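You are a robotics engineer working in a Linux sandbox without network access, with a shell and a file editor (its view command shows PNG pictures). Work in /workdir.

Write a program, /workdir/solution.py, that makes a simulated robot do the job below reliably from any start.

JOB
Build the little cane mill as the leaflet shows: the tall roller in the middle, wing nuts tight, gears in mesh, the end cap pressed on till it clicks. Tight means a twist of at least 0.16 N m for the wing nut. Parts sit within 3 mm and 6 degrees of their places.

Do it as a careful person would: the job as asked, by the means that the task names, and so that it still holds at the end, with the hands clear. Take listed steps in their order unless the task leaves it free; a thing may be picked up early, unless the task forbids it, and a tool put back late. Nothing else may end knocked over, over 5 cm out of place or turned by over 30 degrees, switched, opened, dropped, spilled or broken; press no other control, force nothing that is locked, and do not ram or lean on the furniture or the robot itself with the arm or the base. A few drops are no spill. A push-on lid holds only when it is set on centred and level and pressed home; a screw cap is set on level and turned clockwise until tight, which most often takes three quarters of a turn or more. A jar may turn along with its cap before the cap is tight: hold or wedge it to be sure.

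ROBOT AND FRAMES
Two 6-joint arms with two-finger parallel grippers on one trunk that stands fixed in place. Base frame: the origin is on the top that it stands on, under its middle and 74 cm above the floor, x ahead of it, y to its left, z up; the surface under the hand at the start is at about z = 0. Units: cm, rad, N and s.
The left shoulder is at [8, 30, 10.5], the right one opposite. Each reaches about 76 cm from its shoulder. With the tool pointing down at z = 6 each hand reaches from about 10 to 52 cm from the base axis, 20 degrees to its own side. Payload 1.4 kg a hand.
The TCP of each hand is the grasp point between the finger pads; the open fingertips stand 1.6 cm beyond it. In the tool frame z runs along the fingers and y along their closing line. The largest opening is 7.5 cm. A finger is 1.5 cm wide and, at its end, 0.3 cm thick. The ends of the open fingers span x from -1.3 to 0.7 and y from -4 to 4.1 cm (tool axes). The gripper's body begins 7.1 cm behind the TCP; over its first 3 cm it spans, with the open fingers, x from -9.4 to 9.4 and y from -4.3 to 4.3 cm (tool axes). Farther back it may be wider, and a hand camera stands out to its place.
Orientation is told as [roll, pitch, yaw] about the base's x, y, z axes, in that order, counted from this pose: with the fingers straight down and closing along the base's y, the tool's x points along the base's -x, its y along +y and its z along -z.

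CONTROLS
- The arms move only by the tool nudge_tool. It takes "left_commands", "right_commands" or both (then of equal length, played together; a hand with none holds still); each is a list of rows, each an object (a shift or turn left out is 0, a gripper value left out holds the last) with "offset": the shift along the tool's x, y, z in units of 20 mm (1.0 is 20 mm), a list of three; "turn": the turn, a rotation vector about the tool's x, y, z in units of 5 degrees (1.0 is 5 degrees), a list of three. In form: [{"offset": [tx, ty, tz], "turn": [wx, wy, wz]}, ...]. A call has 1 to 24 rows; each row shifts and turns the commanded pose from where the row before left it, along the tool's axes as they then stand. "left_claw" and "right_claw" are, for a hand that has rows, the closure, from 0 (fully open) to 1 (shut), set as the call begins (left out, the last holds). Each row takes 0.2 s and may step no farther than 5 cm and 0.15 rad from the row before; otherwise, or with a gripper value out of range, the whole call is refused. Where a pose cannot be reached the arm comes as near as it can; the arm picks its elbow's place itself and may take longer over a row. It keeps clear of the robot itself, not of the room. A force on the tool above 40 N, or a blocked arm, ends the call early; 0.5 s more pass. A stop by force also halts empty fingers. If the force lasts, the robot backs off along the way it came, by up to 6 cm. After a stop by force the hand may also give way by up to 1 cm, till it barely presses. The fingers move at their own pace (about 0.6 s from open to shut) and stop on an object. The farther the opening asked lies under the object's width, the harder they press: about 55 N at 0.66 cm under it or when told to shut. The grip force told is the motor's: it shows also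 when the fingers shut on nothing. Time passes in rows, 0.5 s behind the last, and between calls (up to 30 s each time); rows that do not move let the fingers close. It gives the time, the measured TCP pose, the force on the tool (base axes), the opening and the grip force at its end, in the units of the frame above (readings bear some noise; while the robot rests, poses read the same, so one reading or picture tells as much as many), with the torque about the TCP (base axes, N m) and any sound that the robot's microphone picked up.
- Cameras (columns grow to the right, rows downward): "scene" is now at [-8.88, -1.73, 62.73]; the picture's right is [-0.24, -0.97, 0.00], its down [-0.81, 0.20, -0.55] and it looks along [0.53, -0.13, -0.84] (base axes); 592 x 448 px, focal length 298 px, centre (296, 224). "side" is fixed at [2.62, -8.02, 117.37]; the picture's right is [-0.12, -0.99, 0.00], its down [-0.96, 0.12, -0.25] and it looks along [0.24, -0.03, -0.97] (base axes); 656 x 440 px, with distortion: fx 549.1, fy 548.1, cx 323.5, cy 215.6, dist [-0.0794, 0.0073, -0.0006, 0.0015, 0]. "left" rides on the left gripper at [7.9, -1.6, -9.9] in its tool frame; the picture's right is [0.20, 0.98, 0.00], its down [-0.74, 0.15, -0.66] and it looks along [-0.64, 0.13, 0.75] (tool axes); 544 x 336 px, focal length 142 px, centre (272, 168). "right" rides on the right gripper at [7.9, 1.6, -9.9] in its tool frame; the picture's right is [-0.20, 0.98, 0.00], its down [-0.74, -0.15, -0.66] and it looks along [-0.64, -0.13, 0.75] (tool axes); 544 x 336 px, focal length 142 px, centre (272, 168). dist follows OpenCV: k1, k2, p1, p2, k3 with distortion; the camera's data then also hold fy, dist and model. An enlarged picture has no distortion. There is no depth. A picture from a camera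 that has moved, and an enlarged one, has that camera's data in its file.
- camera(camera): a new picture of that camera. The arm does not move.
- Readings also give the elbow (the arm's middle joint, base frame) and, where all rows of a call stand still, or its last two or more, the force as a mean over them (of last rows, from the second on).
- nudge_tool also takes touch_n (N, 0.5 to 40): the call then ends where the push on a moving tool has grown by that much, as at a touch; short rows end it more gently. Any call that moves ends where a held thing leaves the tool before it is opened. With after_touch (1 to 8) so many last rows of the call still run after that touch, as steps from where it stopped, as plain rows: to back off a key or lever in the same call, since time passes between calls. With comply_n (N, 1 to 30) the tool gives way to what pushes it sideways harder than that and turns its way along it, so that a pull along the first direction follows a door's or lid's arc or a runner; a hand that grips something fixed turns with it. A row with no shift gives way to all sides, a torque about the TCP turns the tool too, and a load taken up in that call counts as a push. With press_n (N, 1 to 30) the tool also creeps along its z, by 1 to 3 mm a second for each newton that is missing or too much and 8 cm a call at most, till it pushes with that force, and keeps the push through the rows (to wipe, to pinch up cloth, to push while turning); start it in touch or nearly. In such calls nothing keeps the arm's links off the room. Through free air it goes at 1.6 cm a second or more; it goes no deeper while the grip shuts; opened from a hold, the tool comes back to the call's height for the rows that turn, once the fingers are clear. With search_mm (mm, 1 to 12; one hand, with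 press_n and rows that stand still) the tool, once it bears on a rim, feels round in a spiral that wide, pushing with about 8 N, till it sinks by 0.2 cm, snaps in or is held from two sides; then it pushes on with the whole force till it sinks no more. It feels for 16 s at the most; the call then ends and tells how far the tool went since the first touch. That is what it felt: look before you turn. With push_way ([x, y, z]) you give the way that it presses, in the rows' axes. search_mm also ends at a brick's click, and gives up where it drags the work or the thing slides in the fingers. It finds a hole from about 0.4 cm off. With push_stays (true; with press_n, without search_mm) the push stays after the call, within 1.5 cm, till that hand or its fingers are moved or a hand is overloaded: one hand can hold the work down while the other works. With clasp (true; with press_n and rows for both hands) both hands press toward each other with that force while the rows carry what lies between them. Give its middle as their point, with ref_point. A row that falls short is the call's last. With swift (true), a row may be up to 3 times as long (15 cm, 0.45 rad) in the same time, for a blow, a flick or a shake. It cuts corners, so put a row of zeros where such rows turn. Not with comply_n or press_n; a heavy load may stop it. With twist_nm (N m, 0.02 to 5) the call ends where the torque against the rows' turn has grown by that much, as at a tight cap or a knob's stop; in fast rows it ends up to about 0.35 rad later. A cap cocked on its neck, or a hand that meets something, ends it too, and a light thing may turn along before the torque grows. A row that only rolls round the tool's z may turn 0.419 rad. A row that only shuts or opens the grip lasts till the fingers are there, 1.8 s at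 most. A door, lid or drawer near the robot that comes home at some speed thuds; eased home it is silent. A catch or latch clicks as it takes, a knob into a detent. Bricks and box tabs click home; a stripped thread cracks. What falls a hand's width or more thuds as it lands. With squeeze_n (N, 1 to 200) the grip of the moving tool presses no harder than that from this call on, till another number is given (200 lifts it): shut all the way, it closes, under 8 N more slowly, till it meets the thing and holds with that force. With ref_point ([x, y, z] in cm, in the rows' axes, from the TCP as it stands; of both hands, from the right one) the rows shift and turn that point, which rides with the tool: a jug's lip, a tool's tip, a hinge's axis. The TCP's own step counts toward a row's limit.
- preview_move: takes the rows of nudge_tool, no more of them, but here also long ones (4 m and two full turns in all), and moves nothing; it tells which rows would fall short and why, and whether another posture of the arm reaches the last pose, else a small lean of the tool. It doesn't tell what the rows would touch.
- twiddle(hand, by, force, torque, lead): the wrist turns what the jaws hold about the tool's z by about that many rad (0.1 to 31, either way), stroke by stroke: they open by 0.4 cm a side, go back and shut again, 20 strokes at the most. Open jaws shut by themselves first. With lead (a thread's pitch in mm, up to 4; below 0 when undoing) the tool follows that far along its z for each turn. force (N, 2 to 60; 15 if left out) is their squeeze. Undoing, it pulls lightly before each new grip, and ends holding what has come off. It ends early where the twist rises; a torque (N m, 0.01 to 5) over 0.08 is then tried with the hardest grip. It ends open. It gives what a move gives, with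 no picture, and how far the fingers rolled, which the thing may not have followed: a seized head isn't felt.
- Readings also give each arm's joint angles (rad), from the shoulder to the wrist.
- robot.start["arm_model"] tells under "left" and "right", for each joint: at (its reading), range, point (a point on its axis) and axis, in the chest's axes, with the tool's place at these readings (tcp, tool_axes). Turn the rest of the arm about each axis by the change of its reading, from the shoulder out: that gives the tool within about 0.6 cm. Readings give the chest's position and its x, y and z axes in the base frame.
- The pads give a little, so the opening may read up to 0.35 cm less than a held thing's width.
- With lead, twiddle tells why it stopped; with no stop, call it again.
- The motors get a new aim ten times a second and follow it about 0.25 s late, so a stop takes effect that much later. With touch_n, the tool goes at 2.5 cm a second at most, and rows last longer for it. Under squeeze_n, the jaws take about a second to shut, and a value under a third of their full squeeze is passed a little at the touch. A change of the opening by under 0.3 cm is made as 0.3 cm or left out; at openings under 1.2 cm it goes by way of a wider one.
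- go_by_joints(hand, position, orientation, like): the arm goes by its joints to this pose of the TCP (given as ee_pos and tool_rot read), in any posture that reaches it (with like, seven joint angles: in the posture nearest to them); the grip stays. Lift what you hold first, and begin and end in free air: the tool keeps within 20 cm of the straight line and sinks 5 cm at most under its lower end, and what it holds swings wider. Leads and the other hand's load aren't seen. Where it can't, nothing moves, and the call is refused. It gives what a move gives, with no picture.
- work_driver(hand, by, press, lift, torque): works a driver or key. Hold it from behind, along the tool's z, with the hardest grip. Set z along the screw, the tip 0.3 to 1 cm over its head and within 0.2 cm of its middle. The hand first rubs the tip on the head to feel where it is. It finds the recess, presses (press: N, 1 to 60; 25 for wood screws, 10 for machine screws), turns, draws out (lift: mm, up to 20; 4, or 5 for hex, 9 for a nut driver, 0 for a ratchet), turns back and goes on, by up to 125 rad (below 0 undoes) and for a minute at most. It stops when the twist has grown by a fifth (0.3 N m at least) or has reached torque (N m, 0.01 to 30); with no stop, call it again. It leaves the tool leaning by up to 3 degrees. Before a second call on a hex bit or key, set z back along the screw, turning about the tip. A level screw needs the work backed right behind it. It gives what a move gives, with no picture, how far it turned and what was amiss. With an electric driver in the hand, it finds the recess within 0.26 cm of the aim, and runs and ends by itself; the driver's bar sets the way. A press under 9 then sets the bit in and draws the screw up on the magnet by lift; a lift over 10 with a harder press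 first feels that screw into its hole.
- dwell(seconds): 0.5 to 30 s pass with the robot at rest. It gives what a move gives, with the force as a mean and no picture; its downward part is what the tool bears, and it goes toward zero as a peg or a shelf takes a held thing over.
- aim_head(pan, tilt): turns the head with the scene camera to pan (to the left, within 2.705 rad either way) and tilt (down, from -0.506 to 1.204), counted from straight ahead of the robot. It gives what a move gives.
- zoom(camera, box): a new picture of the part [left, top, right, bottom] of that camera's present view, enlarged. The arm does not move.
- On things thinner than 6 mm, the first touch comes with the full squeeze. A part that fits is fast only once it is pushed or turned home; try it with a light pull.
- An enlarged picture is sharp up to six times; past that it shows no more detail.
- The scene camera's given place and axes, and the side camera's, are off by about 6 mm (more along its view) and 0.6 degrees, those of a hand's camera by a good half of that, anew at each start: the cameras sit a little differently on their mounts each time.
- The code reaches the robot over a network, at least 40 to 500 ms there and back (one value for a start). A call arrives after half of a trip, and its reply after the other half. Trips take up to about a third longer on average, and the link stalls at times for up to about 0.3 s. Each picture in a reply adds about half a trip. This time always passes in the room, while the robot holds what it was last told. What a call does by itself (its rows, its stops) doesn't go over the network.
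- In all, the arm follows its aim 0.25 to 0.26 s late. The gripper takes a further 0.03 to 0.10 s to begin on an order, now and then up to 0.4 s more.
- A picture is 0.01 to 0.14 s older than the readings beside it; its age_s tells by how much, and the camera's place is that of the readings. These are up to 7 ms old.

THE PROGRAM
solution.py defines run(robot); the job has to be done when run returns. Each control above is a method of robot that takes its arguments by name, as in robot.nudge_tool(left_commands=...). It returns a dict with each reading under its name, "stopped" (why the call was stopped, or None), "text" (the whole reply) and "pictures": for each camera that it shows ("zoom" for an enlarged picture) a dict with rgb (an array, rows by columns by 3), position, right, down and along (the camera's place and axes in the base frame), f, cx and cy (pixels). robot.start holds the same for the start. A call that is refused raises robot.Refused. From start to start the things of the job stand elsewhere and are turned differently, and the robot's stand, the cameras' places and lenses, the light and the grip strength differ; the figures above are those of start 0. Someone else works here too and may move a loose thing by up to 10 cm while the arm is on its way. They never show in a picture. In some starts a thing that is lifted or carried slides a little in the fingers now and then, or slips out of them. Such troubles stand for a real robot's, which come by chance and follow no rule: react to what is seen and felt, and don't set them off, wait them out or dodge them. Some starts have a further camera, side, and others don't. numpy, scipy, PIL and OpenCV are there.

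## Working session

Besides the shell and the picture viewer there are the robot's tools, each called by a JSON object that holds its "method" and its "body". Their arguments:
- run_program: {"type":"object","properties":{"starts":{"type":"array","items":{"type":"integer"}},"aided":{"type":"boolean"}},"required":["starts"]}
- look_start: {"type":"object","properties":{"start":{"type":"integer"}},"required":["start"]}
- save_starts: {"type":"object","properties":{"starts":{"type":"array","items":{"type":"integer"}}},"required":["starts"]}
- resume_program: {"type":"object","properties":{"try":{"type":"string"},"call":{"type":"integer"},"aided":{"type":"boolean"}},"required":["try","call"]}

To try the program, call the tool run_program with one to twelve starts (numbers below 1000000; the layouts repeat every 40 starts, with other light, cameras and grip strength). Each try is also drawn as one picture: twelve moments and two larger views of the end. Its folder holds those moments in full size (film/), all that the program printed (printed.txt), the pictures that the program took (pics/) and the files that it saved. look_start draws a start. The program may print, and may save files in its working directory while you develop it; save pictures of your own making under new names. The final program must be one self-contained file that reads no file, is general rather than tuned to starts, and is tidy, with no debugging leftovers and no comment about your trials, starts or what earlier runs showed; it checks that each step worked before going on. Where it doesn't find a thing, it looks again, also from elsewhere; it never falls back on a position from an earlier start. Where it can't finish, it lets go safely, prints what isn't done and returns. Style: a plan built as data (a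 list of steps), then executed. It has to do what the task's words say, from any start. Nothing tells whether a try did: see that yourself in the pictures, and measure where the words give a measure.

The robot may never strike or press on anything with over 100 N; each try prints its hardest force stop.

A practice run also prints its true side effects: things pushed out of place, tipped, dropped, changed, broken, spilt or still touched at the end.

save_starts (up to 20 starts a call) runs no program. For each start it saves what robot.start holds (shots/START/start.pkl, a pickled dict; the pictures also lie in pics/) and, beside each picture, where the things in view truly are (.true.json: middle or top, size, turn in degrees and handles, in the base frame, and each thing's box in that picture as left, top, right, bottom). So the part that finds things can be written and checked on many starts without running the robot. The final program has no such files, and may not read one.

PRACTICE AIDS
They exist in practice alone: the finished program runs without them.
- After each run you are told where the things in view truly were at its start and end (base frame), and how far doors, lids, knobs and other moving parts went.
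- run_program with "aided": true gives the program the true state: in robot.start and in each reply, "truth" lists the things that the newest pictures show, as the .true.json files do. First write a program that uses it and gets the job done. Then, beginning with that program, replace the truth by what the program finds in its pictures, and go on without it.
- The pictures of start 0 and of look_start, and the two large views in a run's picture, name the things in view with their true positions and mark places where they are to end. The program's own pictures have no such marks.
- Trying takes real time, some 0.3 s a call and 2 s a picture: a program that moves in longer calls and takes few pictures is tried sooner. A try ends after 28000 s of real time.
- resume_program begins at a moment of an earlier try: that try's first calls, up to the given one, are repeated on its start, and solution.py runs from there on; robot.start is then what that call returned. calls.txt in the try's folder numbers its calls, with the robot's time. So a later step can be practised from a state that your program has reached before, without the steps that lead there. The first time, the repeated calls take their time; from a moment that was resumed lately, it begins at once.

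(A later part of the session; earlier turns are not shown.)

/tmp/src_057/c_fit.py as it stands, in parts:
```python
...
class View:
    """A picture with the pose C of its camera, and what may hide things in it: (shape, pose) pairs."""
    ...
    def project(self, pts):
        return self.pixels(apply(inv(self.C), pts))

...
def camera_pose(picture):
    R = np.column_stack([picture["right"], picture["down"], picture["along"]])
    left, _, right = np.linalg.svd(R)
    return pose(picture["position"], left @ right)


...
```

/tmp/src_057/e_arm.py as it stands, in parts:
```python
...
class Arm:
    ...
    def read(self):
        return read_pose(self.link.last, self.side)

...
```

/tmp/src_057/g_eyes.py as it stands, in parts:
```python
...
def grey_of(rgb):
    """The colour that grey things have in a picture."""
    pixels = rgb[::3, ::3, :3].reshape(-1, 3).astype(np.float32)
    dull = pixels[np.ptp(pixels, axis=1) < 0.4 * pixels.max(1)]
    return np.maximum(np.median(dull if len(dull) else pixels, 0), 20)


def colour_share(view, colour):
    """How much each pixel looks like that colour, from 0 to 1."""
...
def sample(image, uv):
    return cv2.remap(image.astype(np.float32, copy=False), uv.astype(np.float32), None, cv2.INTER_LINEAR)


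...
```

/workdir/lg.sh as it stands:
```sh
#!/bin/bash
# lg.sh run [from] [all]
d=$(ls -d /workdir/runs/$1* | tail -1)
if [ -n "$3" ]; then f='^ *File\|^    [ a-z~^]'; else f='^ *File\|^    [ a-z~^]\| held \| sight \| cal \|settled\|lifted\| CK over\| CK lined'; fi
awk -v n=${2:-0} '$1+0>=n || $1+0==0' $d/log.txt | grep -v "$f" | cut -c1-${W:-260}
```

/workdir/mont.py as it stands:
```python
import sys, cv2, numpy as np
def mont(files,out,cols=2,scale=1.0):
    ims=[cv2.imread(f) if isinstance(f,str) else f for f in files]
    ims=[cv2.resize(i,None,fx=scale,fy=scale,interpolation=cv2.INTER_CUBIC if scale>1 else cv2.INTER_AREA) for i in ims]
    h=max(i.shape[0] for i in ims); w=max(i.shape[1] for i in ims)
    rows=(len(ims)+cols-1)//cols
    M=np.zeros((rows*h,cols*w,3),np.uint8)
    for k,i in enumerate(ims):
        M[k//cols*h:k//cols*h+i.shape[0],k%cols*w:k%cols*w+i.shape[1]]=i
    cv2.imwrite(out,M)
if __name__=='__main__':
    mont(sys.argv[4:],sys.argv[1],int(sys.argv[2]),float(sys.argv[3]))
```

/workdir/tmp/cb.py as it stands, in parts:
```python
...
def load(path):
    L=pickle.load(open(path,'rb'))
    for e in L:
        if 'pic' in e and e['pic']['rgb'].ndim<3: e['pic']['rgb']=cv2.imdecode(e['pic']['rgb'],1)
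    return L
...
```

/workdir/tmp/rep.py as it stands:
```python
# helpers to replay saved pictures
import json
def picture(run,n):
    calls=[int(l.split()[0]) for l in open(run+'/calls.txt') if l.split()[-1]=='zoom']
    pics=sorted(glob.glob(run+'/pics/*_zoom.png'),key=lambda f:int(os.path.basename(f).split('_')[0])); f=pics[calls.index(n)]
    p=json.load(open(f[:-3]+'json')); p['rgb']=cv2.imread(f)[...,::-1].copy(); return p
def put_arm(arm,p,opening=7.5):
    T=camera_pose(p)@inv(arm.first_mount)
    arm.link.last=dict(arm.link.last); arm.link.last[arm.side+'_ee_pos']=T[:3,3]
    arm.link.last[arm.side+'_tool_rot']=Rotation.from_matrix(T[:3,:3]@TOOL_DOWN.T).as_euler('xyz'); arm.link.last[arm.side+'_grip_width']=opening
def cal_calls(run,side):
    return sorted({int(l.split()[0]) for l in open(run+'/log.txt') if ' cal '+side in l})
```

```bash
cd /workdir && W=190 ./lg.sh 059_start295 725 | awk '$1<1130' | grep -v "still\| down \|  off \|TRUE $" | head -120
```

```text
 725 2323   stop stopped in row 6 (right hand): the torque grew by the amount asked; the commanded pose is now the measured one [-0.17, -0.12, -0.15] 399
 726 2328   stop  [0.06, -0.12, 0.31] 396
 727 2335 stroke 410..391 w 4.10 h 0.03 [-0.07, -0.06, 0.47] 
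 732 2351 seen wing nut [0.53 0.53] [0.53 0.54] [410, 138] place [-0.07  0.02 -0.03] [-0.11 -0.13  1.63] tool [-0.07  0.03 -0.09] 0.1
 733 2352 TRUE [([17.1, -23.0, 0.9], 94.0, 90), ([32.5, -22.8, 13.3], -57.0, 0)]
 734 2353 mill 0.64 [250] [-0.04 -0.    0.  ] -0.05
 734 2353 CK step start the left wing nut
 734 2356 shove right [-15.35 -11.1   -0.6 ] [0.  5.8 0. ] lean 0 ['1.2', '1.9', '2.3', '0.5', '0.6', '0.5', '0.2']
 745 2383    [-15.33  -6.27  -0.62] wing nut score 0.14 worth -2.8 [-15.27  -7.87  -0.1 ] 30
 745 2383 TROUBLE the wing nut is no longer where it was 
 745 2383 CK step start the left wing nut
 748 2392 mill 0.63 [259] [-0.04 -0.    0.  ] -0.03
 760 2405    [-15.7  -8.    0. ] wing nut score 0.45 worth 7.8 [-15.95  -8.28  -0.39] 91
 761 2408    [-6.1 27.7  1.2] wing nut score 0.17 worth -0.9 [-5.98 27.02  1.32] 128
 762 2412    [-6.1 19.9  1.2] wing nut score 0.18 worth -0.8 [-6.01 19.12  1.28] 125
 771 2425    [-15.7  -8.    0. ] wing nut score 0.44 worth 7.5 [-15.95  -8.28  -0.38] 91
 772 2429    [-6.1 27.7  1.2] wing nut score 0.17 worth -0.9 [-5.97 27.01  1.33] 127
 773 2432    [-6.1 19.9  1.2] wing nut score 0.17 worth -1.0 [-6.02 19.13  1.28] 126
 778 2446    [-15.95  -8.28  -0.39] wing nut score 0.46 worth 13.8 [-15.86  -8.34  -0.6 ] 91
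 778 2446 CK step start the left wing nut
 778 2449 shove right [-15.86  -8.34  -0.6 ] [-2.9   5.02  0.  ] lean 0 ['0.8', '2.4', '2.9', '2.5', '2.9', '1.3', '0.7', '1.0', '0.6', '0.3']
 787 2471    [-18.27  -4.16  -0.62] wing nut score 0.18 worth 0.3 [-18.04  -5.38   0.51] 24
 787 2471 TROUBLE the wing nut is no longer where it was 
 787 2471 CK step start the left wing nut
 791 2484 mill 0.63 [259] [-0.03 -0.    0.  ] -0.04
 803 2499    [-17.8  -5.6   0. ] wing nut score 0.39 worth 3.2 [-17.7   -6.31  -0.39] 89
 804 2503    [-6.1 27.7  1.2] wing nut score 0.17 worth -1.1 [-5.44 27.3   0.85] 90
 805 2508    [-6.1 19.9  1.2] wing nut score 0.17 worth -0.9 [-6.02 19.13  1.28] 126
 814 2524    [-17.8  -5.6   0. ] wing nut score 0.38 worth 3.1 [-17.7   -6.32  -0.4 ] 89
 815 2528    [-6.1 27.7  1.2] wing nut score 0.16 worth -1.1 [-5.91 27.01  1.34] 125
 816 2532    [-6.1 19.9  1.2] wing nut score 0.17 worth -0.9 [-6.02 19.12  1.28] 126
 827 2560    [-16.   -7.7   0. ] wing nut score 0.13 worth -5.8 [-16.12  -6.52  -0.03] 85
 831 2569    [-17.5  -5.9   0. ] wing nut score 0.46 worth 16.6 [-17.6   -6.38  -0.65] 90
 831 2569 CK step start the left wing nut
 831 2624 route start the left wing nut right 29.1 [-17.6   -6.38  -0.65] tilt 90 w 4.05 lean 10 [ 0.37 -1.29  1.36]
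 841 2655 at grip None [-0.17 -0.1   0.26] open 5.80/5.80 [-0.5, -0.2, 1.7]
 842 2657 gripped 3.98 of 4.05 53.7 [-0.2, 0.7, 0.5]
 855 2703 opened [-0.08  0.22 -0.04] [-0.68  0.21  0.01]
 856 2777 route start the left wing nut right 15.1 [ -4.  -30.    0.9] tilt 90 w 4.05 lean 25 [-0.34  1.19  2.08]
 864 2815 at grip None [-0.04  0.02  0.22] open 5.36/5.40 [0.5, 0.7, 0.8]
 865 2823 gripped 0.00 of 4.05 31.9 [-1.1, 1.1, 1.8]
 869 2836    [ -3.96 -29.87   0.79] wing nut score 0.04 worth -3.4 [ -3.88 -29.79   2.1 ] 89
 869 2836 TROUBLE the wing nut is no longer where it was 
 869 2836 CK step start the left wing nut
 872 2845 mill 0.63 [259] [-0.03 -0.    0.  ] -0.04
 884 2855    [ -5.8 -36.2   1.2] wing nut score 0.48 worth 5.4 [ -5.77 -36.77   0.77] 126
 885 2858    [-6.1 27.7  1.2] wing nut score 0.17 worth -1.1 [-5.44 27.3   0.85] 90
 886 2861    [-6.1 19.9  1.2] wing nut score 0.17 worth -0.9 [-6.01 19.12  1.29] 125
 895 2873    [-6.1 27.7  1.2] wing nut score 0.16 worth -1.2 [-5.78 26.98  1.39] 121
 896 2876    [-6.1 19.9  1.2] wing nut score 0.17 worth -0.9 [-6.02 19.13  1.29] 126
 901 2887    [ -5.77 -36.77   0.77] wing nut score 0.51 worth 12.3 [ -5.54 -37.06   0.4 ] 127
 901 2887 CK step start the left wing nut
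 901 2889 shove right [ -5.54 -37.06   0.4 ] [-0.  -5.8  0. ] lean 20 ['1.4', '1.1', '1.2', '1.5', '1.1', '1.6', '1.2', '0.3', '1.9', '1.2', '1.4', '1.0']
 910 2922    [ -5.56 -41.85   0.42] wing nut score 0.49 worth 5.5 [ -5.85 -42.05   0.57] 125
 910 2922 TROUBLE the wing nut is no longer where it was 
 910 2922 CK step start the left wing nut
 913 2928 mill 0.63 [259] [-0.03 -0.    0.  ] -0.04
 925 2938    [ -6.4 -40.7   1.2] wing nut score 0.49 worth 5.6 [ -5.9  -41.74   0.77] 126
 926 2941    [-6.1 27.7  1.2] wing nut score 0.16 worth -1.2 [-5.44 27.3   0.85] 90
 927 2944    [-6.1 19.9  1.2] wing nut score 0.18 worth -0.8 [-6.01 19.12  1.29] 125
 936 2957    [-6.1 27.7  1.2] wing nut score 0.16 worth -1.2 [-5.79 26.98  1.39] 121
 937 2960    [-6.1 19.9  1.2] wing nut score 0.17 worth -0.8 [-6.01 19.12  1.28] 125
 942 2971    [ -5.9  -41.74   0.77] wing nut score 0.54 worth 7.3 [ -5.9  -42.1    0.79] 126
 946 2979    [ -5.8 -41.9   1.2] wing nut score 0.53 worth 7.2 [ -5.92 -42.14   0.78] 126
 951 2992    [ -6.1 -41.6   1.2] wing nut score 0.53 worth 7.4 [ -5.89 -42.16   0.78] 126
 956 3003    [ -6.4 -39.8   1.2] wing nut score 0.52 worth 5.5 [ -6.22 -41.35   1.24] 125
 960 3011    [-6.1 27.4  1.2] wing nut score 0.12 worth -4.3 [-6.   27.69  1.03] 49
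 962 3018    [-6.1 19.6  1.2] wing nut score 0.16 worth -2.5 [-5.82 18.9   1.42] 126
 969 3036    [-6.1 20.5  1.2] wing nut score 0.13 worth -3.4 [-6.1  19.76  1.35] 47
 971 3042    [-6.1 28.   1.2] wing nut score 0.11 worth -4.2 [-5.88 27.07  2.16] 91
 984 3076    [-5.2 27.7  1.2] wing nut score 0.10 worth -5.0 [-5.9  27.06  2.13] 91
 986 3082    [-5.2 19.9  1.2] wing nut score 0.10 worth -4.9 [-5.04 19.04  1.94] 126
 990 3090    [-4.9 28.3  1.2] wing nut score 0.12 worth -4.2 [-5.96 27.02  1.41] 126
 990 3090 CK step start the left wing nut
 990 3147 route start the left wing nut right 23.5 [ -5.89 -42.16   0.78] tilt 126 w 4.15 lean 2 [0.   1.08 0.74]
1001 3187 at grip None [-0.07  0.01  0.09] open 5.96/6.00 [-0.9, 1.6, 0.8]
1002 3188 gripped 4.07 of 4.15 54.1 [-1.0, 2.3, 0.6]
1016 3242 opened [-0.07 -0.17  0.01] [-0.12 -0.1   0.59]
1019 3248    [-8.  20.   0.9] wing nut score 0.49 worth 5.6 [-7.77 19.57  0.8 ] 90
1019 3248 TROUBLE the wing nut is no longer where it was 
1019 3248 CK step start the left wing nut
1022 3262 mill 0.63 [259] [-0.04 -0.    0.  ] -0.04
1034 3273    [-7.9 19.   1.2] wing nut score 0.48 worth 5.5 [-7.65 19.35  0.79] 89
1035 3276    [-6.1 27.7  1.2] wing nut score 0.17 worth -1.0 [-5.91 27.01  1.35] 125
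1044 3290    [-7.9 19.   1.2] wing nut score 0.49 worth 5.5 [-7.65 19.35  0.8 ] 89
1045 3294    [-6.1 27.7  1.2] wing nut score 0.15 worth -1.2 [-6.09 26.94  1.53] 127
1050 3310    [-7.77 19.57  0.8 ] wing nut score 0.52 worth 12.8 [-7.53 19.38  0.6 ] 90
1050 3310 CK step start the left wing nut
1050 3376 route start the left wing nut left 16.0 [-7.53 19.38  0.6 ] tilt 90 w 4.05 lean 10 [0.37 1.29 1.74]
1058 3412 at grip None [-0.06  0.06  0.3 ] open 5.82/5.80 [1.6, 1.2, 1.1]
1059 3415 gripped 3.98 of 4.05 53.9 [-0.4, 1.0, 0.9]
1067 3437 TROUBLE the wing nut slipped out of the fingers 
1067 3437 CK step start the left wing nut
1070 3444 mill 0.64 [259] [-0.03 -0.    0.  ] -0.04
1082 3454    [-7.  16.9  1.2] wing nut score 0.55 worth 7.2 [-6.62 17.06  0.99] 1
1083 3458    [-6.1 27.7  1.2] wing nut score 0.17 worth -1.0 [-5.9  27.01  1.35] 125
1092 3473    [-7.  16.9  1.2] wing nut score 0.55 worth 7.2 [-6.62 17.06  0.98] 1
1093 3477    [-6.1 27.7  1.2] wing nut score 0.18 worth -0.9 [-5.98 27.01  1.32] 128
1099 3492    [-6.62 17.06  0.99] wing nut score 0.59 worth 8.2 [-6.71 17.13  1.16] 2
1104 3506    [-6.7 17.2  1.2] wing nut score 0.54 worth 13.8 [-6.65 17.06  1.02] 2
1104 3506 CK step start the left wing nut
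1104 3507 route start the left wing nut left 2.7 [-6.65 17.06  1.02] tilt 2 w 0.35 lean 27 [1.03 0.   2.45]
1113 3524 at grip None [0.07 0.01 0.01] open 2.16/2.20 [0.9, 0.2, 0.8]
1114 3526 gripped 0.29 of 0.35 53.8 [-1.6, 1.8, 0.4]
```

```bash
cd /workdir && W=190 ./lg.sh 059_start295 856 all | awk '$1<868'; echo; W=190 ./lg.sh 059_start295 1058 all | awk '$1<1069'; echo; W=190 ./lg.sh 059_start295 1335 all | awk '$1<1450' | grep -v "still"; echo 312; W=190 ./lg.sh 059_start312 835 all | awk '$1<950' | grep -v "still\| down "
```

```text
 856 2777 route start the left wing nut right 15.1 [ -4.  -30.    0.9] tilt 90 w 4.05 lean 25 [-0.34  1.19  2.08]
 861 2808 sight wing nut [0.54 0.48] [415, 45] part [ 0.05  0.13 -0.07] tool [-0.03  0.07  0.14]
 864 2815 at grip None [-0.04  0.02  0.22] open 5.36/5.40 [0.5, 0.7, 0.8]
 865 2823 gripped 0.00 of 4.05 31.9 [-1.1, 1.1, 1.8]

1058 3412 at grip None [-0.06  0.06  0.3 ] open 5.82/5.80 [1.6, 1.2, 1.1]
1059 3415 gripped 3.98 of 4.05 53.9 [-0.4, 1.0, 0.9]
1060 3418 lifted [-0.2, 0.2, -2.1] 3.98 [0.01 0.04 3.09] [ 0.08  0.02  0.24 -0.27  0.   -0.03]
1062 3419 held wing nut [0.53 0.  ] [0.53 0.47] [369, 165] place [ 0.11 -0.01 -0.23] [ 0.31 -0.21 -1.36] tool [0.11 0.02 0.01] 0.1
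1065 3429 held wing nut [0.42 0.  ] [0.42 0.  ] [370, 0] place [ 0.05 -0.02 -0.09] [-0.37 -0.1   0.63] tool [ 0. -0.  0.] 0.0
1066 3432    down 0 [-0.07  0.04  1.9 ] [0.37 0.02 0.37] [0.0, 1.7, 0.3] 
1067 3437    down 0 [-0.01 -0.03  0.79] [ 0.31 -0.01  0.28] [0.5, 1.5, -0.2] stopped in row 4 (left hand): the held thing left the tool; the commanded pose is now the measured one
1067 3437 TROUBLE the wing nut slipped out of the fingers 
1067 3437 CK step start the left wing nut

1335 4492    down 0 [-0.03 -0.11  0.02] [0.06 0.06 0.  ] [-1.5, -1.1, -0.1] 
1336 4501    down 3 [-0.04 -0.12 -0.03] [-0.11  0.22  0.  ] [1.2, 0.5, 5.8] 
1338 4515 opened [-0.11 -0.07 -0.09] [ 0.18 -0.12  0.22]
1341 4518 seen gear [0.56 0.51] [0.56 0.53] [222, 293] place [-0.03 -0.06 -0.01] [ 0.38  0.4  -0.24] tool [-0.08  0.01  0.05] 0.3
1342 4519 TRUE [([32.5, -12.0, 13.5], -89.0, 0), ([32.6, -17.0, 13.5], 134.0, 0), ([32.5, -7.1, 13.5], -106.0, 0)]
1343 4520 mill 0.65 [233] [-0.05  0.    0.  ] -0.01
1343 4520 CK step put on the crank
1346 4527 turn king roller ['-30:0.23', '-15:0.32', '0:0.43', '2:0.44', '4:0.43', '7:0.40'] -> 2.1 [241]
1346 4530 route put on the crank right 2.6 [  3.98 -28.64   3.49] tilt 0 w 1.50 lean 20 [1.7  0.   2.05]
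1351 4540 sight crank [0.65 0.56] [450, 277] part [ 0.04 -0.02 -0.03] tool [-0.11  0.14  0.01]
1354 4544 at grip None [-0.   -0.03  0.03] open 3.32/3.30 [2.1, 1.0, 1.1]
1355 4550 gripped 1.51 of 1.50 54.1 [2.6, 0.1, 0.1]
1356 4559 lifted [-0.6, 0.4, -1.5] 1.51 [ 0.04 -0.08  3.09] [-0.18  0.26 -0.05 -0.13 -0.1  -0.14]
1358 4560 held crank [0.64 0.  ] [0.64 0.34] [259, 231] place [-0.19 -0.07  0.32] [ 0.08  2.35 -0.85] tool [ 0.08  0.17 -0.09] 0.1
1359 4565 TROUBLE the right arm fell short of its way (stopped in row 6 (right hand): the held thing left the tool; the commanded pose is now the measured one) 
1359 4565 CK step put on the crank
1363 4573 mill 0.65 [237] [-0.05  0.01  0.  ] -0.02
1371 4580    [  9.5 -26.6   1.2] crank score 0.60 worth 14.5 [ 12.   -28.46   1.16] 89
1371 4580 CK step put on the crank
1372 4581 turn king roller ['-29:0.24', '-14:0.32', '-1:0.43', '0:0.44', '2:0.43', '5:0.40'] -> 2.4 [241]
1372 4597 route put on the crank right 26.7 [ 12.   -28.46   1.16] tilt 89 w 2.20 lean 11 [13.3  -1.06  5.19]
1377 4615 sight crank [0.55 0.58] [450, 298] part [-0.01 -0.01  0.  ] tool [-0.02  0.3   0.  ]
1382 4620 at grip None [-0.03 -0.05  0.09] open 3.96/4.00 [-1.0, 0.2, 1.1]
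1383 4626 gripped 2.09 of 2.20 54.1 [-0.8, 0.5, -0.5]
1384 4635 lifted [-1.6, 0.8, -1.8] 2.09 [0.03 0.04 3.15] [ 0.05 -0.1   0.28 -0.29 -0.04 -0.06]
1386 4636 held crank [0.51 0.  ] [0.49 0.54] [450, 263] place [-0.1   0.02  0.02] [ 1.43 -0.41  0.6 ] tool [-0.12 -0.08  0.11] 0.5
1390 4649 held crank [0.5 0. ] [0.5  0.39] [450, 167] place [-0.   -0.04  0.04] [ 0.58 -0.66  0.82] tool [0.13 0.1  0.03] 0.5
1391 4651    down 0 [0.11 0.04 1.61] [-0.03  0.17 -0.05] [2.4, -1.9, -0.3] 
1392 4654    down 0 [0.2  0.04 0.46] [-0.13 -0.03 -0.07] [-0.1, 0.2, 0.8] 
1393 4658    down 0 [0.2  0.11 0.03] [-0.08  0.07 -0.09] [-1.5, -0.7, 1.9] 
1394 4669    down 3 [-0.05 -0.09 -0.26] [-0.28  0.43 -0.19] [-1.4, 0.8, -0.8] 
1396 4680 opened [ 0.17  0.18 -0.14] [-0.25  0.14  0.16]
1397 4697 route put on the crank right 14.1 [  2.   -26.     1.19] tilt 90 w 2.20 lean 30 [13.3  -1.01  5.95]
1400 4714 sight crank [0.48 0.5 ] [450, 318] part [0.15 0.18 0.06] tool [0.04 0.24 0.02]
1404 4719 at grip None [ 0.05  0.06 -0.  ] open 3.98/4.00 [-0.6, -0.5, 0.3]
1405 4724 gripped 2.10 of 2.20 53.6 [-1.0, -0.3, 0.0]
1406 4733 lifted [-0.1, 0.8, -3.3] 2.10 [-0.07 -0.07  2.99] [-0.13  0.22  0.21 -0.28  0.29  0.07]
1408 4735 held crank [0.54 0.  ] [0.51 0.57] [450, 292] place [-0.07 -0.    0.13] [-0.01 -0.17 -0.06] tool [0.05 0.02 0.01] 0.4
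1409 4742 TROUBLE the right arm fell short of its way (stopped in row 14 (right hand): the held thing left the tool; the commanded pose is now the measured one) 
1409 4742 CK step put on the crank
1412 4747 mill 0.65 [237] [-0.06  0.01  0.  ] -0.02
1420 4754    [  7.7 -22.4   1.2] crank score 0.58 worth 13.5 [  7.36 -25.39   1.31] 88
1420 4754 CK step put on the crank
1421 4756 turn king roller ['-23:0.27', '-14:0.33', '-2:0.43', '-0:0.44', '2:0.43', '5:0.40'] -> 2.4 [241]
1421 4768 route put on the crank right 14.8 [  7.36 -25.39   1.31] tilt 88 w 2.20 lean 13 [13.3  -1.09  5.67]
1425 4782 sight crank [0.57 0.56] [450, 309] part [ 0.   -0.01  0.  ] tool [0.   0.19 0.19]
1428 4786 at grip None [-0.07 -0.03 -0.01] open 4.04/4.00 [-0.2, -0.1, 1.3]
1429 4791 gripped 2.10 of 2.20 53.6 [0.3, 0.0, 2.1]
1430 4798 lifted [-0.2, -0.1, -2.8] 2.10 [0.07 0.03 2.92] [ 0.14  0.08  0.48 -0.74  0.04  0.05]
1432 4800 held crank [0.63 0.  ] [0.63 0.54] [450, 282] place [ 0.09 -0.    0.06] [-1.21 -0.19 -0.25] tool [ 0.06 -0.06 -0.1 ] 0.4
1436 4812 held crank [0.59 0.  ] [0.59 0.51] [450, 281] place [ 0.01  0.06 -0.07] [-0.29 -0.01 -1.19] tool [-0.06  0.3  -0.24] 0.9
1437 4814    down 0 [0.15 0.02 1.72] [-0.14 -0.11 -0.1 ] [0.0, 1.0, -0.9] 
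1438 4816    down 0 [ 0.12 -0.09  0.49] [-0.15  0.01 -0.16] [1.0, -0.5, 0.7] 
1439 4820    down 0 [ 0.22 -0.14 -0.02] [-0.25 -0.29  0.1 ] [-1.0, -0.9, 3.5] 
1440 4830    down 3 [ 0.19 -0.26 -0.12] [-0.23 -0.   -0.14] [1.3, -1.7, 1.8] 
1442 4847 opened [-0.15 -0.09  0.01] [-0.01 -0.31 -0.23]
1445 4850    [  2.  -34.    3.5] crank score 0.51 worth 19.4 [  1.5  -33.9    3.37] 0
1445 4851 route put on the crank right 2.8 [  1.5  -33.9    3.37] tilt 0 w 1.50 lean 20 [1.7  0.   2.05]
1449 4859 sight crank [0.64 0.62] [450, 233] part [ 0.04 -0.02 -0.04] tool [-0.04  0.14 -0.14]
312
 841 3180 opened [-0.2   0.06  0.03] [-0.13 -0.68  0.1 ]
 844 3183 seen gear [0.45 0.43] [0.42 0.48] [224, 273] place [ 0.06  0.   -0.01] [0.43 0.03 0.31] tool [-0.06  0.08 -0.  ] 0.4
 845 3185 TRUE [([47.2, -39.2, 2.4], 161.0, 0), ([32.6, -12.1, 13.5], 150.0, 0), ([32.6, -17.0, 13.5], 166.0, 0)]
 846 3185 mill 0.65 [244] [-0.01  0.02 -0.  ] -0.11
 846 3186 CK step mesh the left gear
 848 3191 turn side roller ['-36:0.45', '-25:0.33', '-9:0.26', '4:0.28', '19:0.44', '22:0.46'] -> -23.5 [242]
 849 3192 turn gear ['-15:0.18', '-0:0.53', '-0:0.53', '0:0.53', '0:0.52', '0:0.52'] -> -0.3 [450]
 849 3234 route mesh the left gear left 16.0 [37.12 25.17  0.48] tilt 143 w 5.60 lean 52 [ 0.78 -0.78  0.62]
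 854 3268 sight gear [0.14 0.23] [334, 117] part [ 0.02  0.13 -0.03] tool [ 0.04 -0.1   0.28]
 856 3271    [37.12 25.17  0.48] gear score 0.23 worth 14.3 [33.16 26.87  0.27] 17
 856 3271 TROUBLE the gear is no longer where it was 
 856 3271 CK step mesh the left gear
 860 3280 mill 0.65 [245] [-0.01  0.02 -0.  ] -0.11
 869 3286    [ 14.  -26.9   1.2] gear score 0.57 worth 8.9 [ 14.74 -27.23   1.21] 0
 870 3288    [-28.   32.5   0. ] gear score 0.13 worth 15.0 [-27.93  32.55   0.05] 179
 871 3290    [-28.   12.1   0. ] gear score 0.15 worth 13.8 [-28.06  12.22  -0.03] 177
 872 3291    [-26.5  -9.2   0. ] gear score 0.13 worth 13.6 [-26.33  -9.18   0.5 ] 144
 873 3293    [-28.    8.5   0. ] gear score 0.17 worth 13.8 [-29.37   6.82   0.71] 11
 874 3295    [35.9 26.5  0. ] gear score 0.37 worth 10.4 [37.13 25.    0.47] 143
 874 3295 CK step mesh the left gear
 875 3296 turn side roller ['-29:0.24', '-17:0.28', '-2:0.44', '1:0.45', '3:0.44', '14:0.32'] -> -22.8 [242]
 876 3297 turn gear ['-15:0.18', '-0:0.52', '0:0.52', '0:0.52', '0:0.52', '0:0.52'] -> -0.2 [450]
 876 3347 route mesh the left gear left 16.2 [37.13 25.    0.47] tilt 143 w 5.60 lean 53 [ 0.78 -0.78  0.62]
 881 3375 sight gear [0.16 0.25] [333, 113] part [ 0.06  0.02 -0.06] tool [ 0.09 -0.4   0.58]
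 883 3377    [37.13 25.    0.47] gear score 0.17 worth 21.7 [34.43 24.83 -0.25] 3
 883 3377 TROUBLE the gear is no longer where it was 
 883 3377 CK step mesh the left gear
 886 3385 mill 0.65 [245] [-0.01  0.02 -0.  ] -0.10
 895 3392    [ 14.  -26.9   1.2] gear score 0.57 worth 8.9 [ 14.74 -27.23   1.21] 0
 896 3393    [-28.   32.5   0. ] gear score 0.13 worth 14.8 [-27.94  32.51  -0.  ] 178
 897 3395    [-28.   12.1   0. ] gear score 0.15 worth 13.6 [-28.1   12.05  -0.02] 177
 898 3397    [-26.5  -9.2   0. ] gear score 0.12 worth 13.4 [-26.31  -9.18   0.52] 144
 899 3399    [-28.    8.5   0. ] gear score 0.16 worth 14.2 [-27.83   8.25   0.04] 177
 900 3400    [35.9 26.5  0. ] gear score 0.35 worth 10.2 [37.11 25.16  0.49] 143
 901 3402    [29.9 25.   0. ] gear score 0.16 worth 11.0 [29.98 24.55 -0.02] 177
 902 3403    [35.9 29.8  0. ] gear score 0.38 worth 9.9 [37.07 28.18  0.53] 143
 902 3403 CK step mesh the left gear
 903 3405 turn side roller ['-30:0.25', '-17:0.29', '-3:0.45', '-0:0.46', '2:0.45', '14:0.31'] -> -23.0 [242]
 904 3406 turn gear ['-15:0.18', '-0:0.52', '-0:0.52', '0:0.52', '0:0.52', '0:0.52'] -> -0.0 [450]
 904 3454 route mesh the left gear left 15.8 [37.07 28.18  0.53] tilt 143 w 5.60 lean 52 [ 0.78 -0.78  0.62]
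 910 3487 sight gear [0.13 0.26] [330, 105] part [-0.03 -0.04  0.02] tool [0.13 0.05 0.05]
 912 3490    [37.07 28.18  0.53] gear score 0.32 worth 21.5 [41.11 25.05  0.91] 173
 912 3490 TROUBLE the gear is no longer where it was 
 912 3490 CK step mesh the left gear
 915 3496 mill 0.65 [245] [-0.01  0.02 -0.  ] -0.11
 924 3503    [ 14.  -26.9   1.2] gear score 0.58 worth 9.0 [ 14.7  -27.21   1.24] 0
 924 3503 CK step mesh the left gear
 925 3504 turn side roller ['-29:0.25', '-17:0.29', '-2:0.44', '0:0.45', '2:0.44', '14:0.31'] -> -23.0 [242]
 926 3505 turn gear ['-15:0.18', '-0:0.53', '-0:0.53', '-0:0.53', '-0:0.53', '0:0.52'] -> -0.3 [450]
 926 3506 route mesh the left gear right 1.6 [ 14.7  -27.21   1.24] tilt 0 w 2.35 lean 20 [-0.24  0.42  2.99]
 931 3515 sight gear [0.54 0.52] [371, 169] part [ 0.01 -0.01 -0.  ] tool [-0.1   0.04 -0.03]
 934 3518 at grip None [-0.05 -0.03 -0.01] open 4.20/4.20 [2.3, -0.8, 0.1]
 935 3524 gripped 2.13 of 2.35 57.4 [-3.1, 0.4, -0.5]
 936 3530 lifted [-2.7, 0.8, -2.7] 2.13 [-0.15  0.01  2.89] [-0.04  0.15  0.42 -0.13 -0.    0.13]
 939 3533 held gear [0.51 0.  ] [0.48 0.55] [275, 164] place [ 0.03  0.01 -0.05] [ 0.93 -0.11  0.29] tool [-0.01  0.05 -0.06] 0.1
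 943 3543 held gear [0.48 0.  ] [0.44 0.52] [275, 242] place [-0.    0.   -0.01] [-0.07  0.1  -0.09] tool [0.01 0.02 0.02] 0.1
 943 3543 CK over mesh the left gear
 946 3548 held gear [0.44 0.38] [0.43 0.39 0.51] [450, 183, 242] place [ 0.02  0.01 -0.02] [-0.07 -0.02 -0.  ] tool [-0.09  0.04  0.12] 0.2
 946 3548   off [0.12 0.11 1.2 ] [-0.14  0.28  0.1 ]
```

```bash
cd /workdir && python3 mont.py tmp/m.png 2 1 runs/059_start319/pics/007_zoom.png runs/059_start319/pics/008_zoom.png runs/059_start319/pics/009_zoom.png runs/059_start319/pics/010_zoom.png; cat tmp/off.py; W=190 ./lg.sh 059_start313 0 all | grep -A22 "CK step put on the middle gear" | cut -c1-200
```

```text
# load the dev build offline and restore a checkpoint without a robot
import sys,os,pickle
sys.path.insert(0,'/workdir')
import glob
exec(compile(''.join(open(f).read() for f in sorted(glob.glob('/workdir/src/*.py')))+open('/workdir/harness.py').read(),'sol','exec'))
say=lambda *a: print(*a)
def peek(path):
    _D['robot']=None
    b, tag, args, parts = _U(open(path,'rb')).load()
    b.world.board=b.world.bystanders[0]; b.world.leads=getattr(b.world,"leads",[])
    for a in b.world.arms.values(): a.caution=getattr(a,'caution',0.0); _old_arm(a)
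    return b,args
 815 2873 CK step put on the middle gear
 818 2881 turn king roller ['-35:0.32', '-17:0.34', '6:0.52', '7:0.58', '7:0.59', '8:0.53'] -> 7.0 [401]
 818 2883 route put on the middle gear right 2.3 [ 10.84 -21.78   1.28] tilt 0 w 2.35 lean 20 [-0.24  0.42  2.99]
 823 2892 sight gear [0.61 0.62] [368, 247] part [ 0.02 -0.   -0.03] tool [-0.05  0.03  0.11]
 829 2896 at grip None [0.01 0.03 0.15] open 4.16/4.20 [0.5, 0.5, 1.3]
 830 2899 gripped 2.14 of 2.35 55.0 [0.2, -0.1, 0.9]
 831 2904 lifted [0.1, -0.2, -2.9] 2.14 [-0.11 -0.06  2.96] [-0.16  0.34  0.06  0.12 -0.09  0.04]
 833 2905 held gear [0.62 0.  ] [0.62 0.6 ] [273, 272] place [ 0.04 -0.01 -0.13] [0.17 0.28 0.13] tool [ 0.01  0.08 -0.05] 0.1
 837 2914 held gear [0.6 0. ] [0.6  0.56] [273, 197] place [ 0.01  0.   -0.01] [-0.23  0.03 -0.02] tool [-0.08  0.06 -0.  ] 0.1
 837 2914 CK over put on the middle gear
 840 2917 held gear [0.58 0.52] [0.6  0.52 0.53] [450, 184, 202] place [ 0.   -0.   -0.01] [-0.24 -0.02 -0.14] tool [-0.07  0.05  0.03] 0.5
 840 2917   off [-0.07  0.09  0.93] [-0.09  0.32 -0.04]
 846 2925 held gear [0.58 0.51] [0.6  0.52 0.54] [450, 184, 196] place [0. 0. 0.] [ 0.04  0.   -0.01] tool [ 0.03 -0.04 -0.  ] 0.2
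 846 2925   off [-0.08 -0.04  0.26] [ 0.23  0.31 -0.27]
 846 2925 CK lined
 847 2928    down 0 [-0.02 -0.13  5.06] [-0.05  0.07  0.06] [1.7, 2.0, -0.4] 
 848 2932    down 0 [ 0.02 -0.06  4.1 ] [0.06 0.08 0.1 ] [2.0, 1.8, 0.5] 
 849 2940    down 0 [ 0.01 -0.06  2.85] [-0.02  0.24 -0.04] [1.3, 2.0, 0.8] 
 850 2948    down 0 [-0.   -0.07  1.64] [ 0.09  0.25 -0.  ] [0.7, 1.9, 0.1] 
 851 2955    down 0 [ 0.01 -0.03  0.44] [ 0.09  0.25 -0.  ] [1.2, 1.6, 0.5] 
 852 2959    down 0 [ 0.01 -0.06 -0.01] [ 0.08  0.36 -0.  ] [-0.4, 1.6, -0.6] 
 854 2972    down 0 [ 0.02  0.02 -0.06] [-0.09  0.03  0.1 ] [-1.9, -1.7, -2.9] 
 855 2976    down 3 [ 0.03 -0.06 -0.09] [ 0.18  0.08 -0.03] [1.3, 1.8, 5.5] 
```

View /workdir/tmp/m.png

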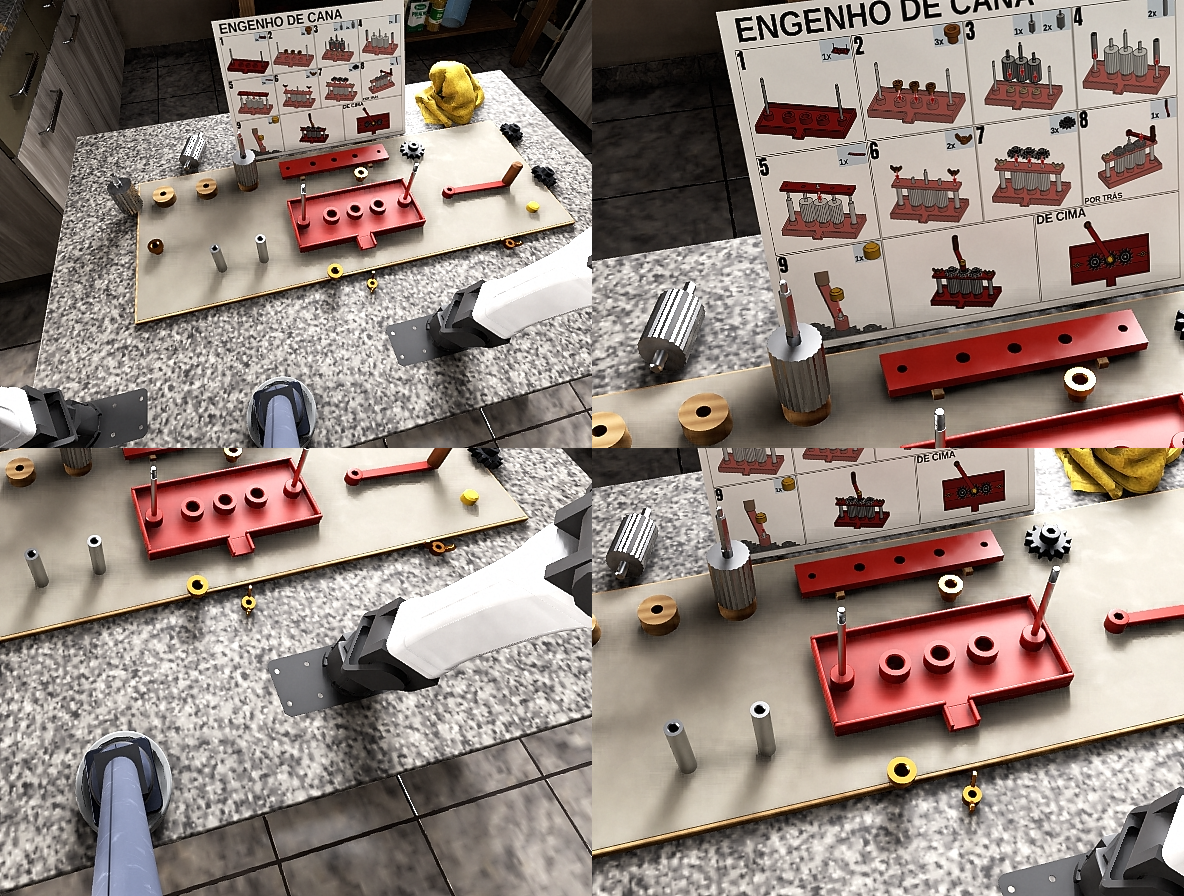

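```bash
cd /workdir && export OMP_NUM_THREADS=1 OPENBLAS_NUM_THREADS=1 && sed -n 1,75p src/c_fit.py && cat > tmp/fm.py <<'EOF'
exec(open('tmp/off.py').read()); exec(open('tmp/rep.py').read())
run='runs/059_start319'
p=json.load(open(run+'/pics/007_zoom.json')); p['rgb']=cv2.imread(run+'/pics/007_zoom.png')[...,::-1].copy()
view=View(p,camera_pose(p),'scene',[],grey_of(p['rgb']))
xy = np.stack(np.meshgrid(np.arange(10, 62, 0.25), np.arange(-55, 45, 0.25), indexing="ij"), -1)
uv=view.project(np.dstack([xy, 0 * xy[..., 0] + 2.7]))
r0 = sample(colour_share(view, "red"), uv) > 0.5
r1=ndimage.binary_fill_holes(r0)
r2 = cv2.morphologyEx(r1.astype(np.uint8), cv2.MORPH_OPEN, np.ones((26, 26), np.uint8))
im=np.vstack([sample(p['rgb'],uv)[::-1,::-1,::-1]]+[np.dstack([r[::-1,::-1]*255.]*3) for r in (r0,r1,r2)])
cv2.imwrite('tmp/m.png',im.astype(np.uint8))
EOF
python3 tmp/fm.py
```

```text
# ---------------------------------------------------------------- fitting shapes to pictures


class View:
    """A picture with the pose C of its camera, and what may hide things in it: (shape, pose) pairs."""

    def __init__(self, picture, C, camera="", covers=(), grey=None):
        self.rgb = np.ascontiguousarray(picture["rgb"][..., :3])
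        self.f, self.centre = picture["f"], np.array([picture["cx"], picture["cy"]]) - 0.5
        self.C, self.camera, self.covers = C, camera, list(covers)
        self.size = np.array(self.rgb.shape[1::-1])
        self.grey, self._levels = grey, {}

    def level(self, blur):
        """Brightness and two colour differences, smoothed."""
        if blur not in self._levels:
            mix = np.array([[0.33, 0.4, 0.27], [0.6, -0.6, 0.0], [0.25, 0.35, -0.6]], np.float32)
            self._levels[blur] = cv2.GaussianBlur(self.rgb.astype(np.float32) @ mix.T, (0, 0), blur)
        return self._levels[blur]

    def pixels(self, seen):
        """Pixels of points given in the camera's frame."""
        return self.f * seen[..., :2] / np.maximum(seen[..., 2:], 0.5) + self.centre

    def project(self, pts):
        return self.pixels(apply(inv(self.C), pts))

    def scale(self, point):
        """Pixels to the cm at a point."""
        return self.f / max(apply(inv(self.C), point)[2], 1.0)

    def inside(self, uv, margin=3):
        return ((uv > margin) & (uv < self.size - 1 - margin)).all(-1)


def camera_pose(picture):
    R = np.column_stack([picture["right"], picture["down"], picture["along"]])
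    left, _, right = np.linalg.svd(R)
    return pose(picture["position"], left @ right)


def covered(pts, eye, covers, grow=0.05):
    """Which world points the (shape, pose) pairs hide from the eye."""
    hidden = np.zeros(len(pts), bool)
    if not len(pts):
        return hidden
    way = eye - pts
    square = (way * way).sum(1)
    for shape, T in covers:
        off = apply(T, shape.centre) - pts
        t = np.clip((off * way).sum(1) / square, 0, 1)
        near = ~hidden & (np.linalg.norm(off - t[:, None] * way, axis=1) < shape.radius + 0.3)
        if near.any():
            lift = pts[near] + way[near] * (0.25 / np.sqrt(square[near]))[:, None]
            hidden[near] = shape.crossed(apply(inv(T), lift), way[near] @ T[:3, :3], grow)
    return hidden


class Unknown:
    """A pose to be found: a first guess, and how far it may shift (cm) and turn (degrees)."""

    def __init__(self, T, shift, turn, axes=None, about=None):
        self.guess, self.T, self.x = T, T, np.zeros(6)
        axes = np.eye(3) if axes is None else axes
        self.about = T[:3, 3] if about is None else np.asarray(about, float)
        self.spread = np.zeros((6, 6))
        self.spread[:3, :3] = axes * shift
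        self.spread[3:, 3:] = axes * np.multiply(turn, DEG)

    def at(self, x):
        d = self.spread @ x
        return shifted(turned(self.guess, d[3:], self.about), d[:3])


class Sighting:
```

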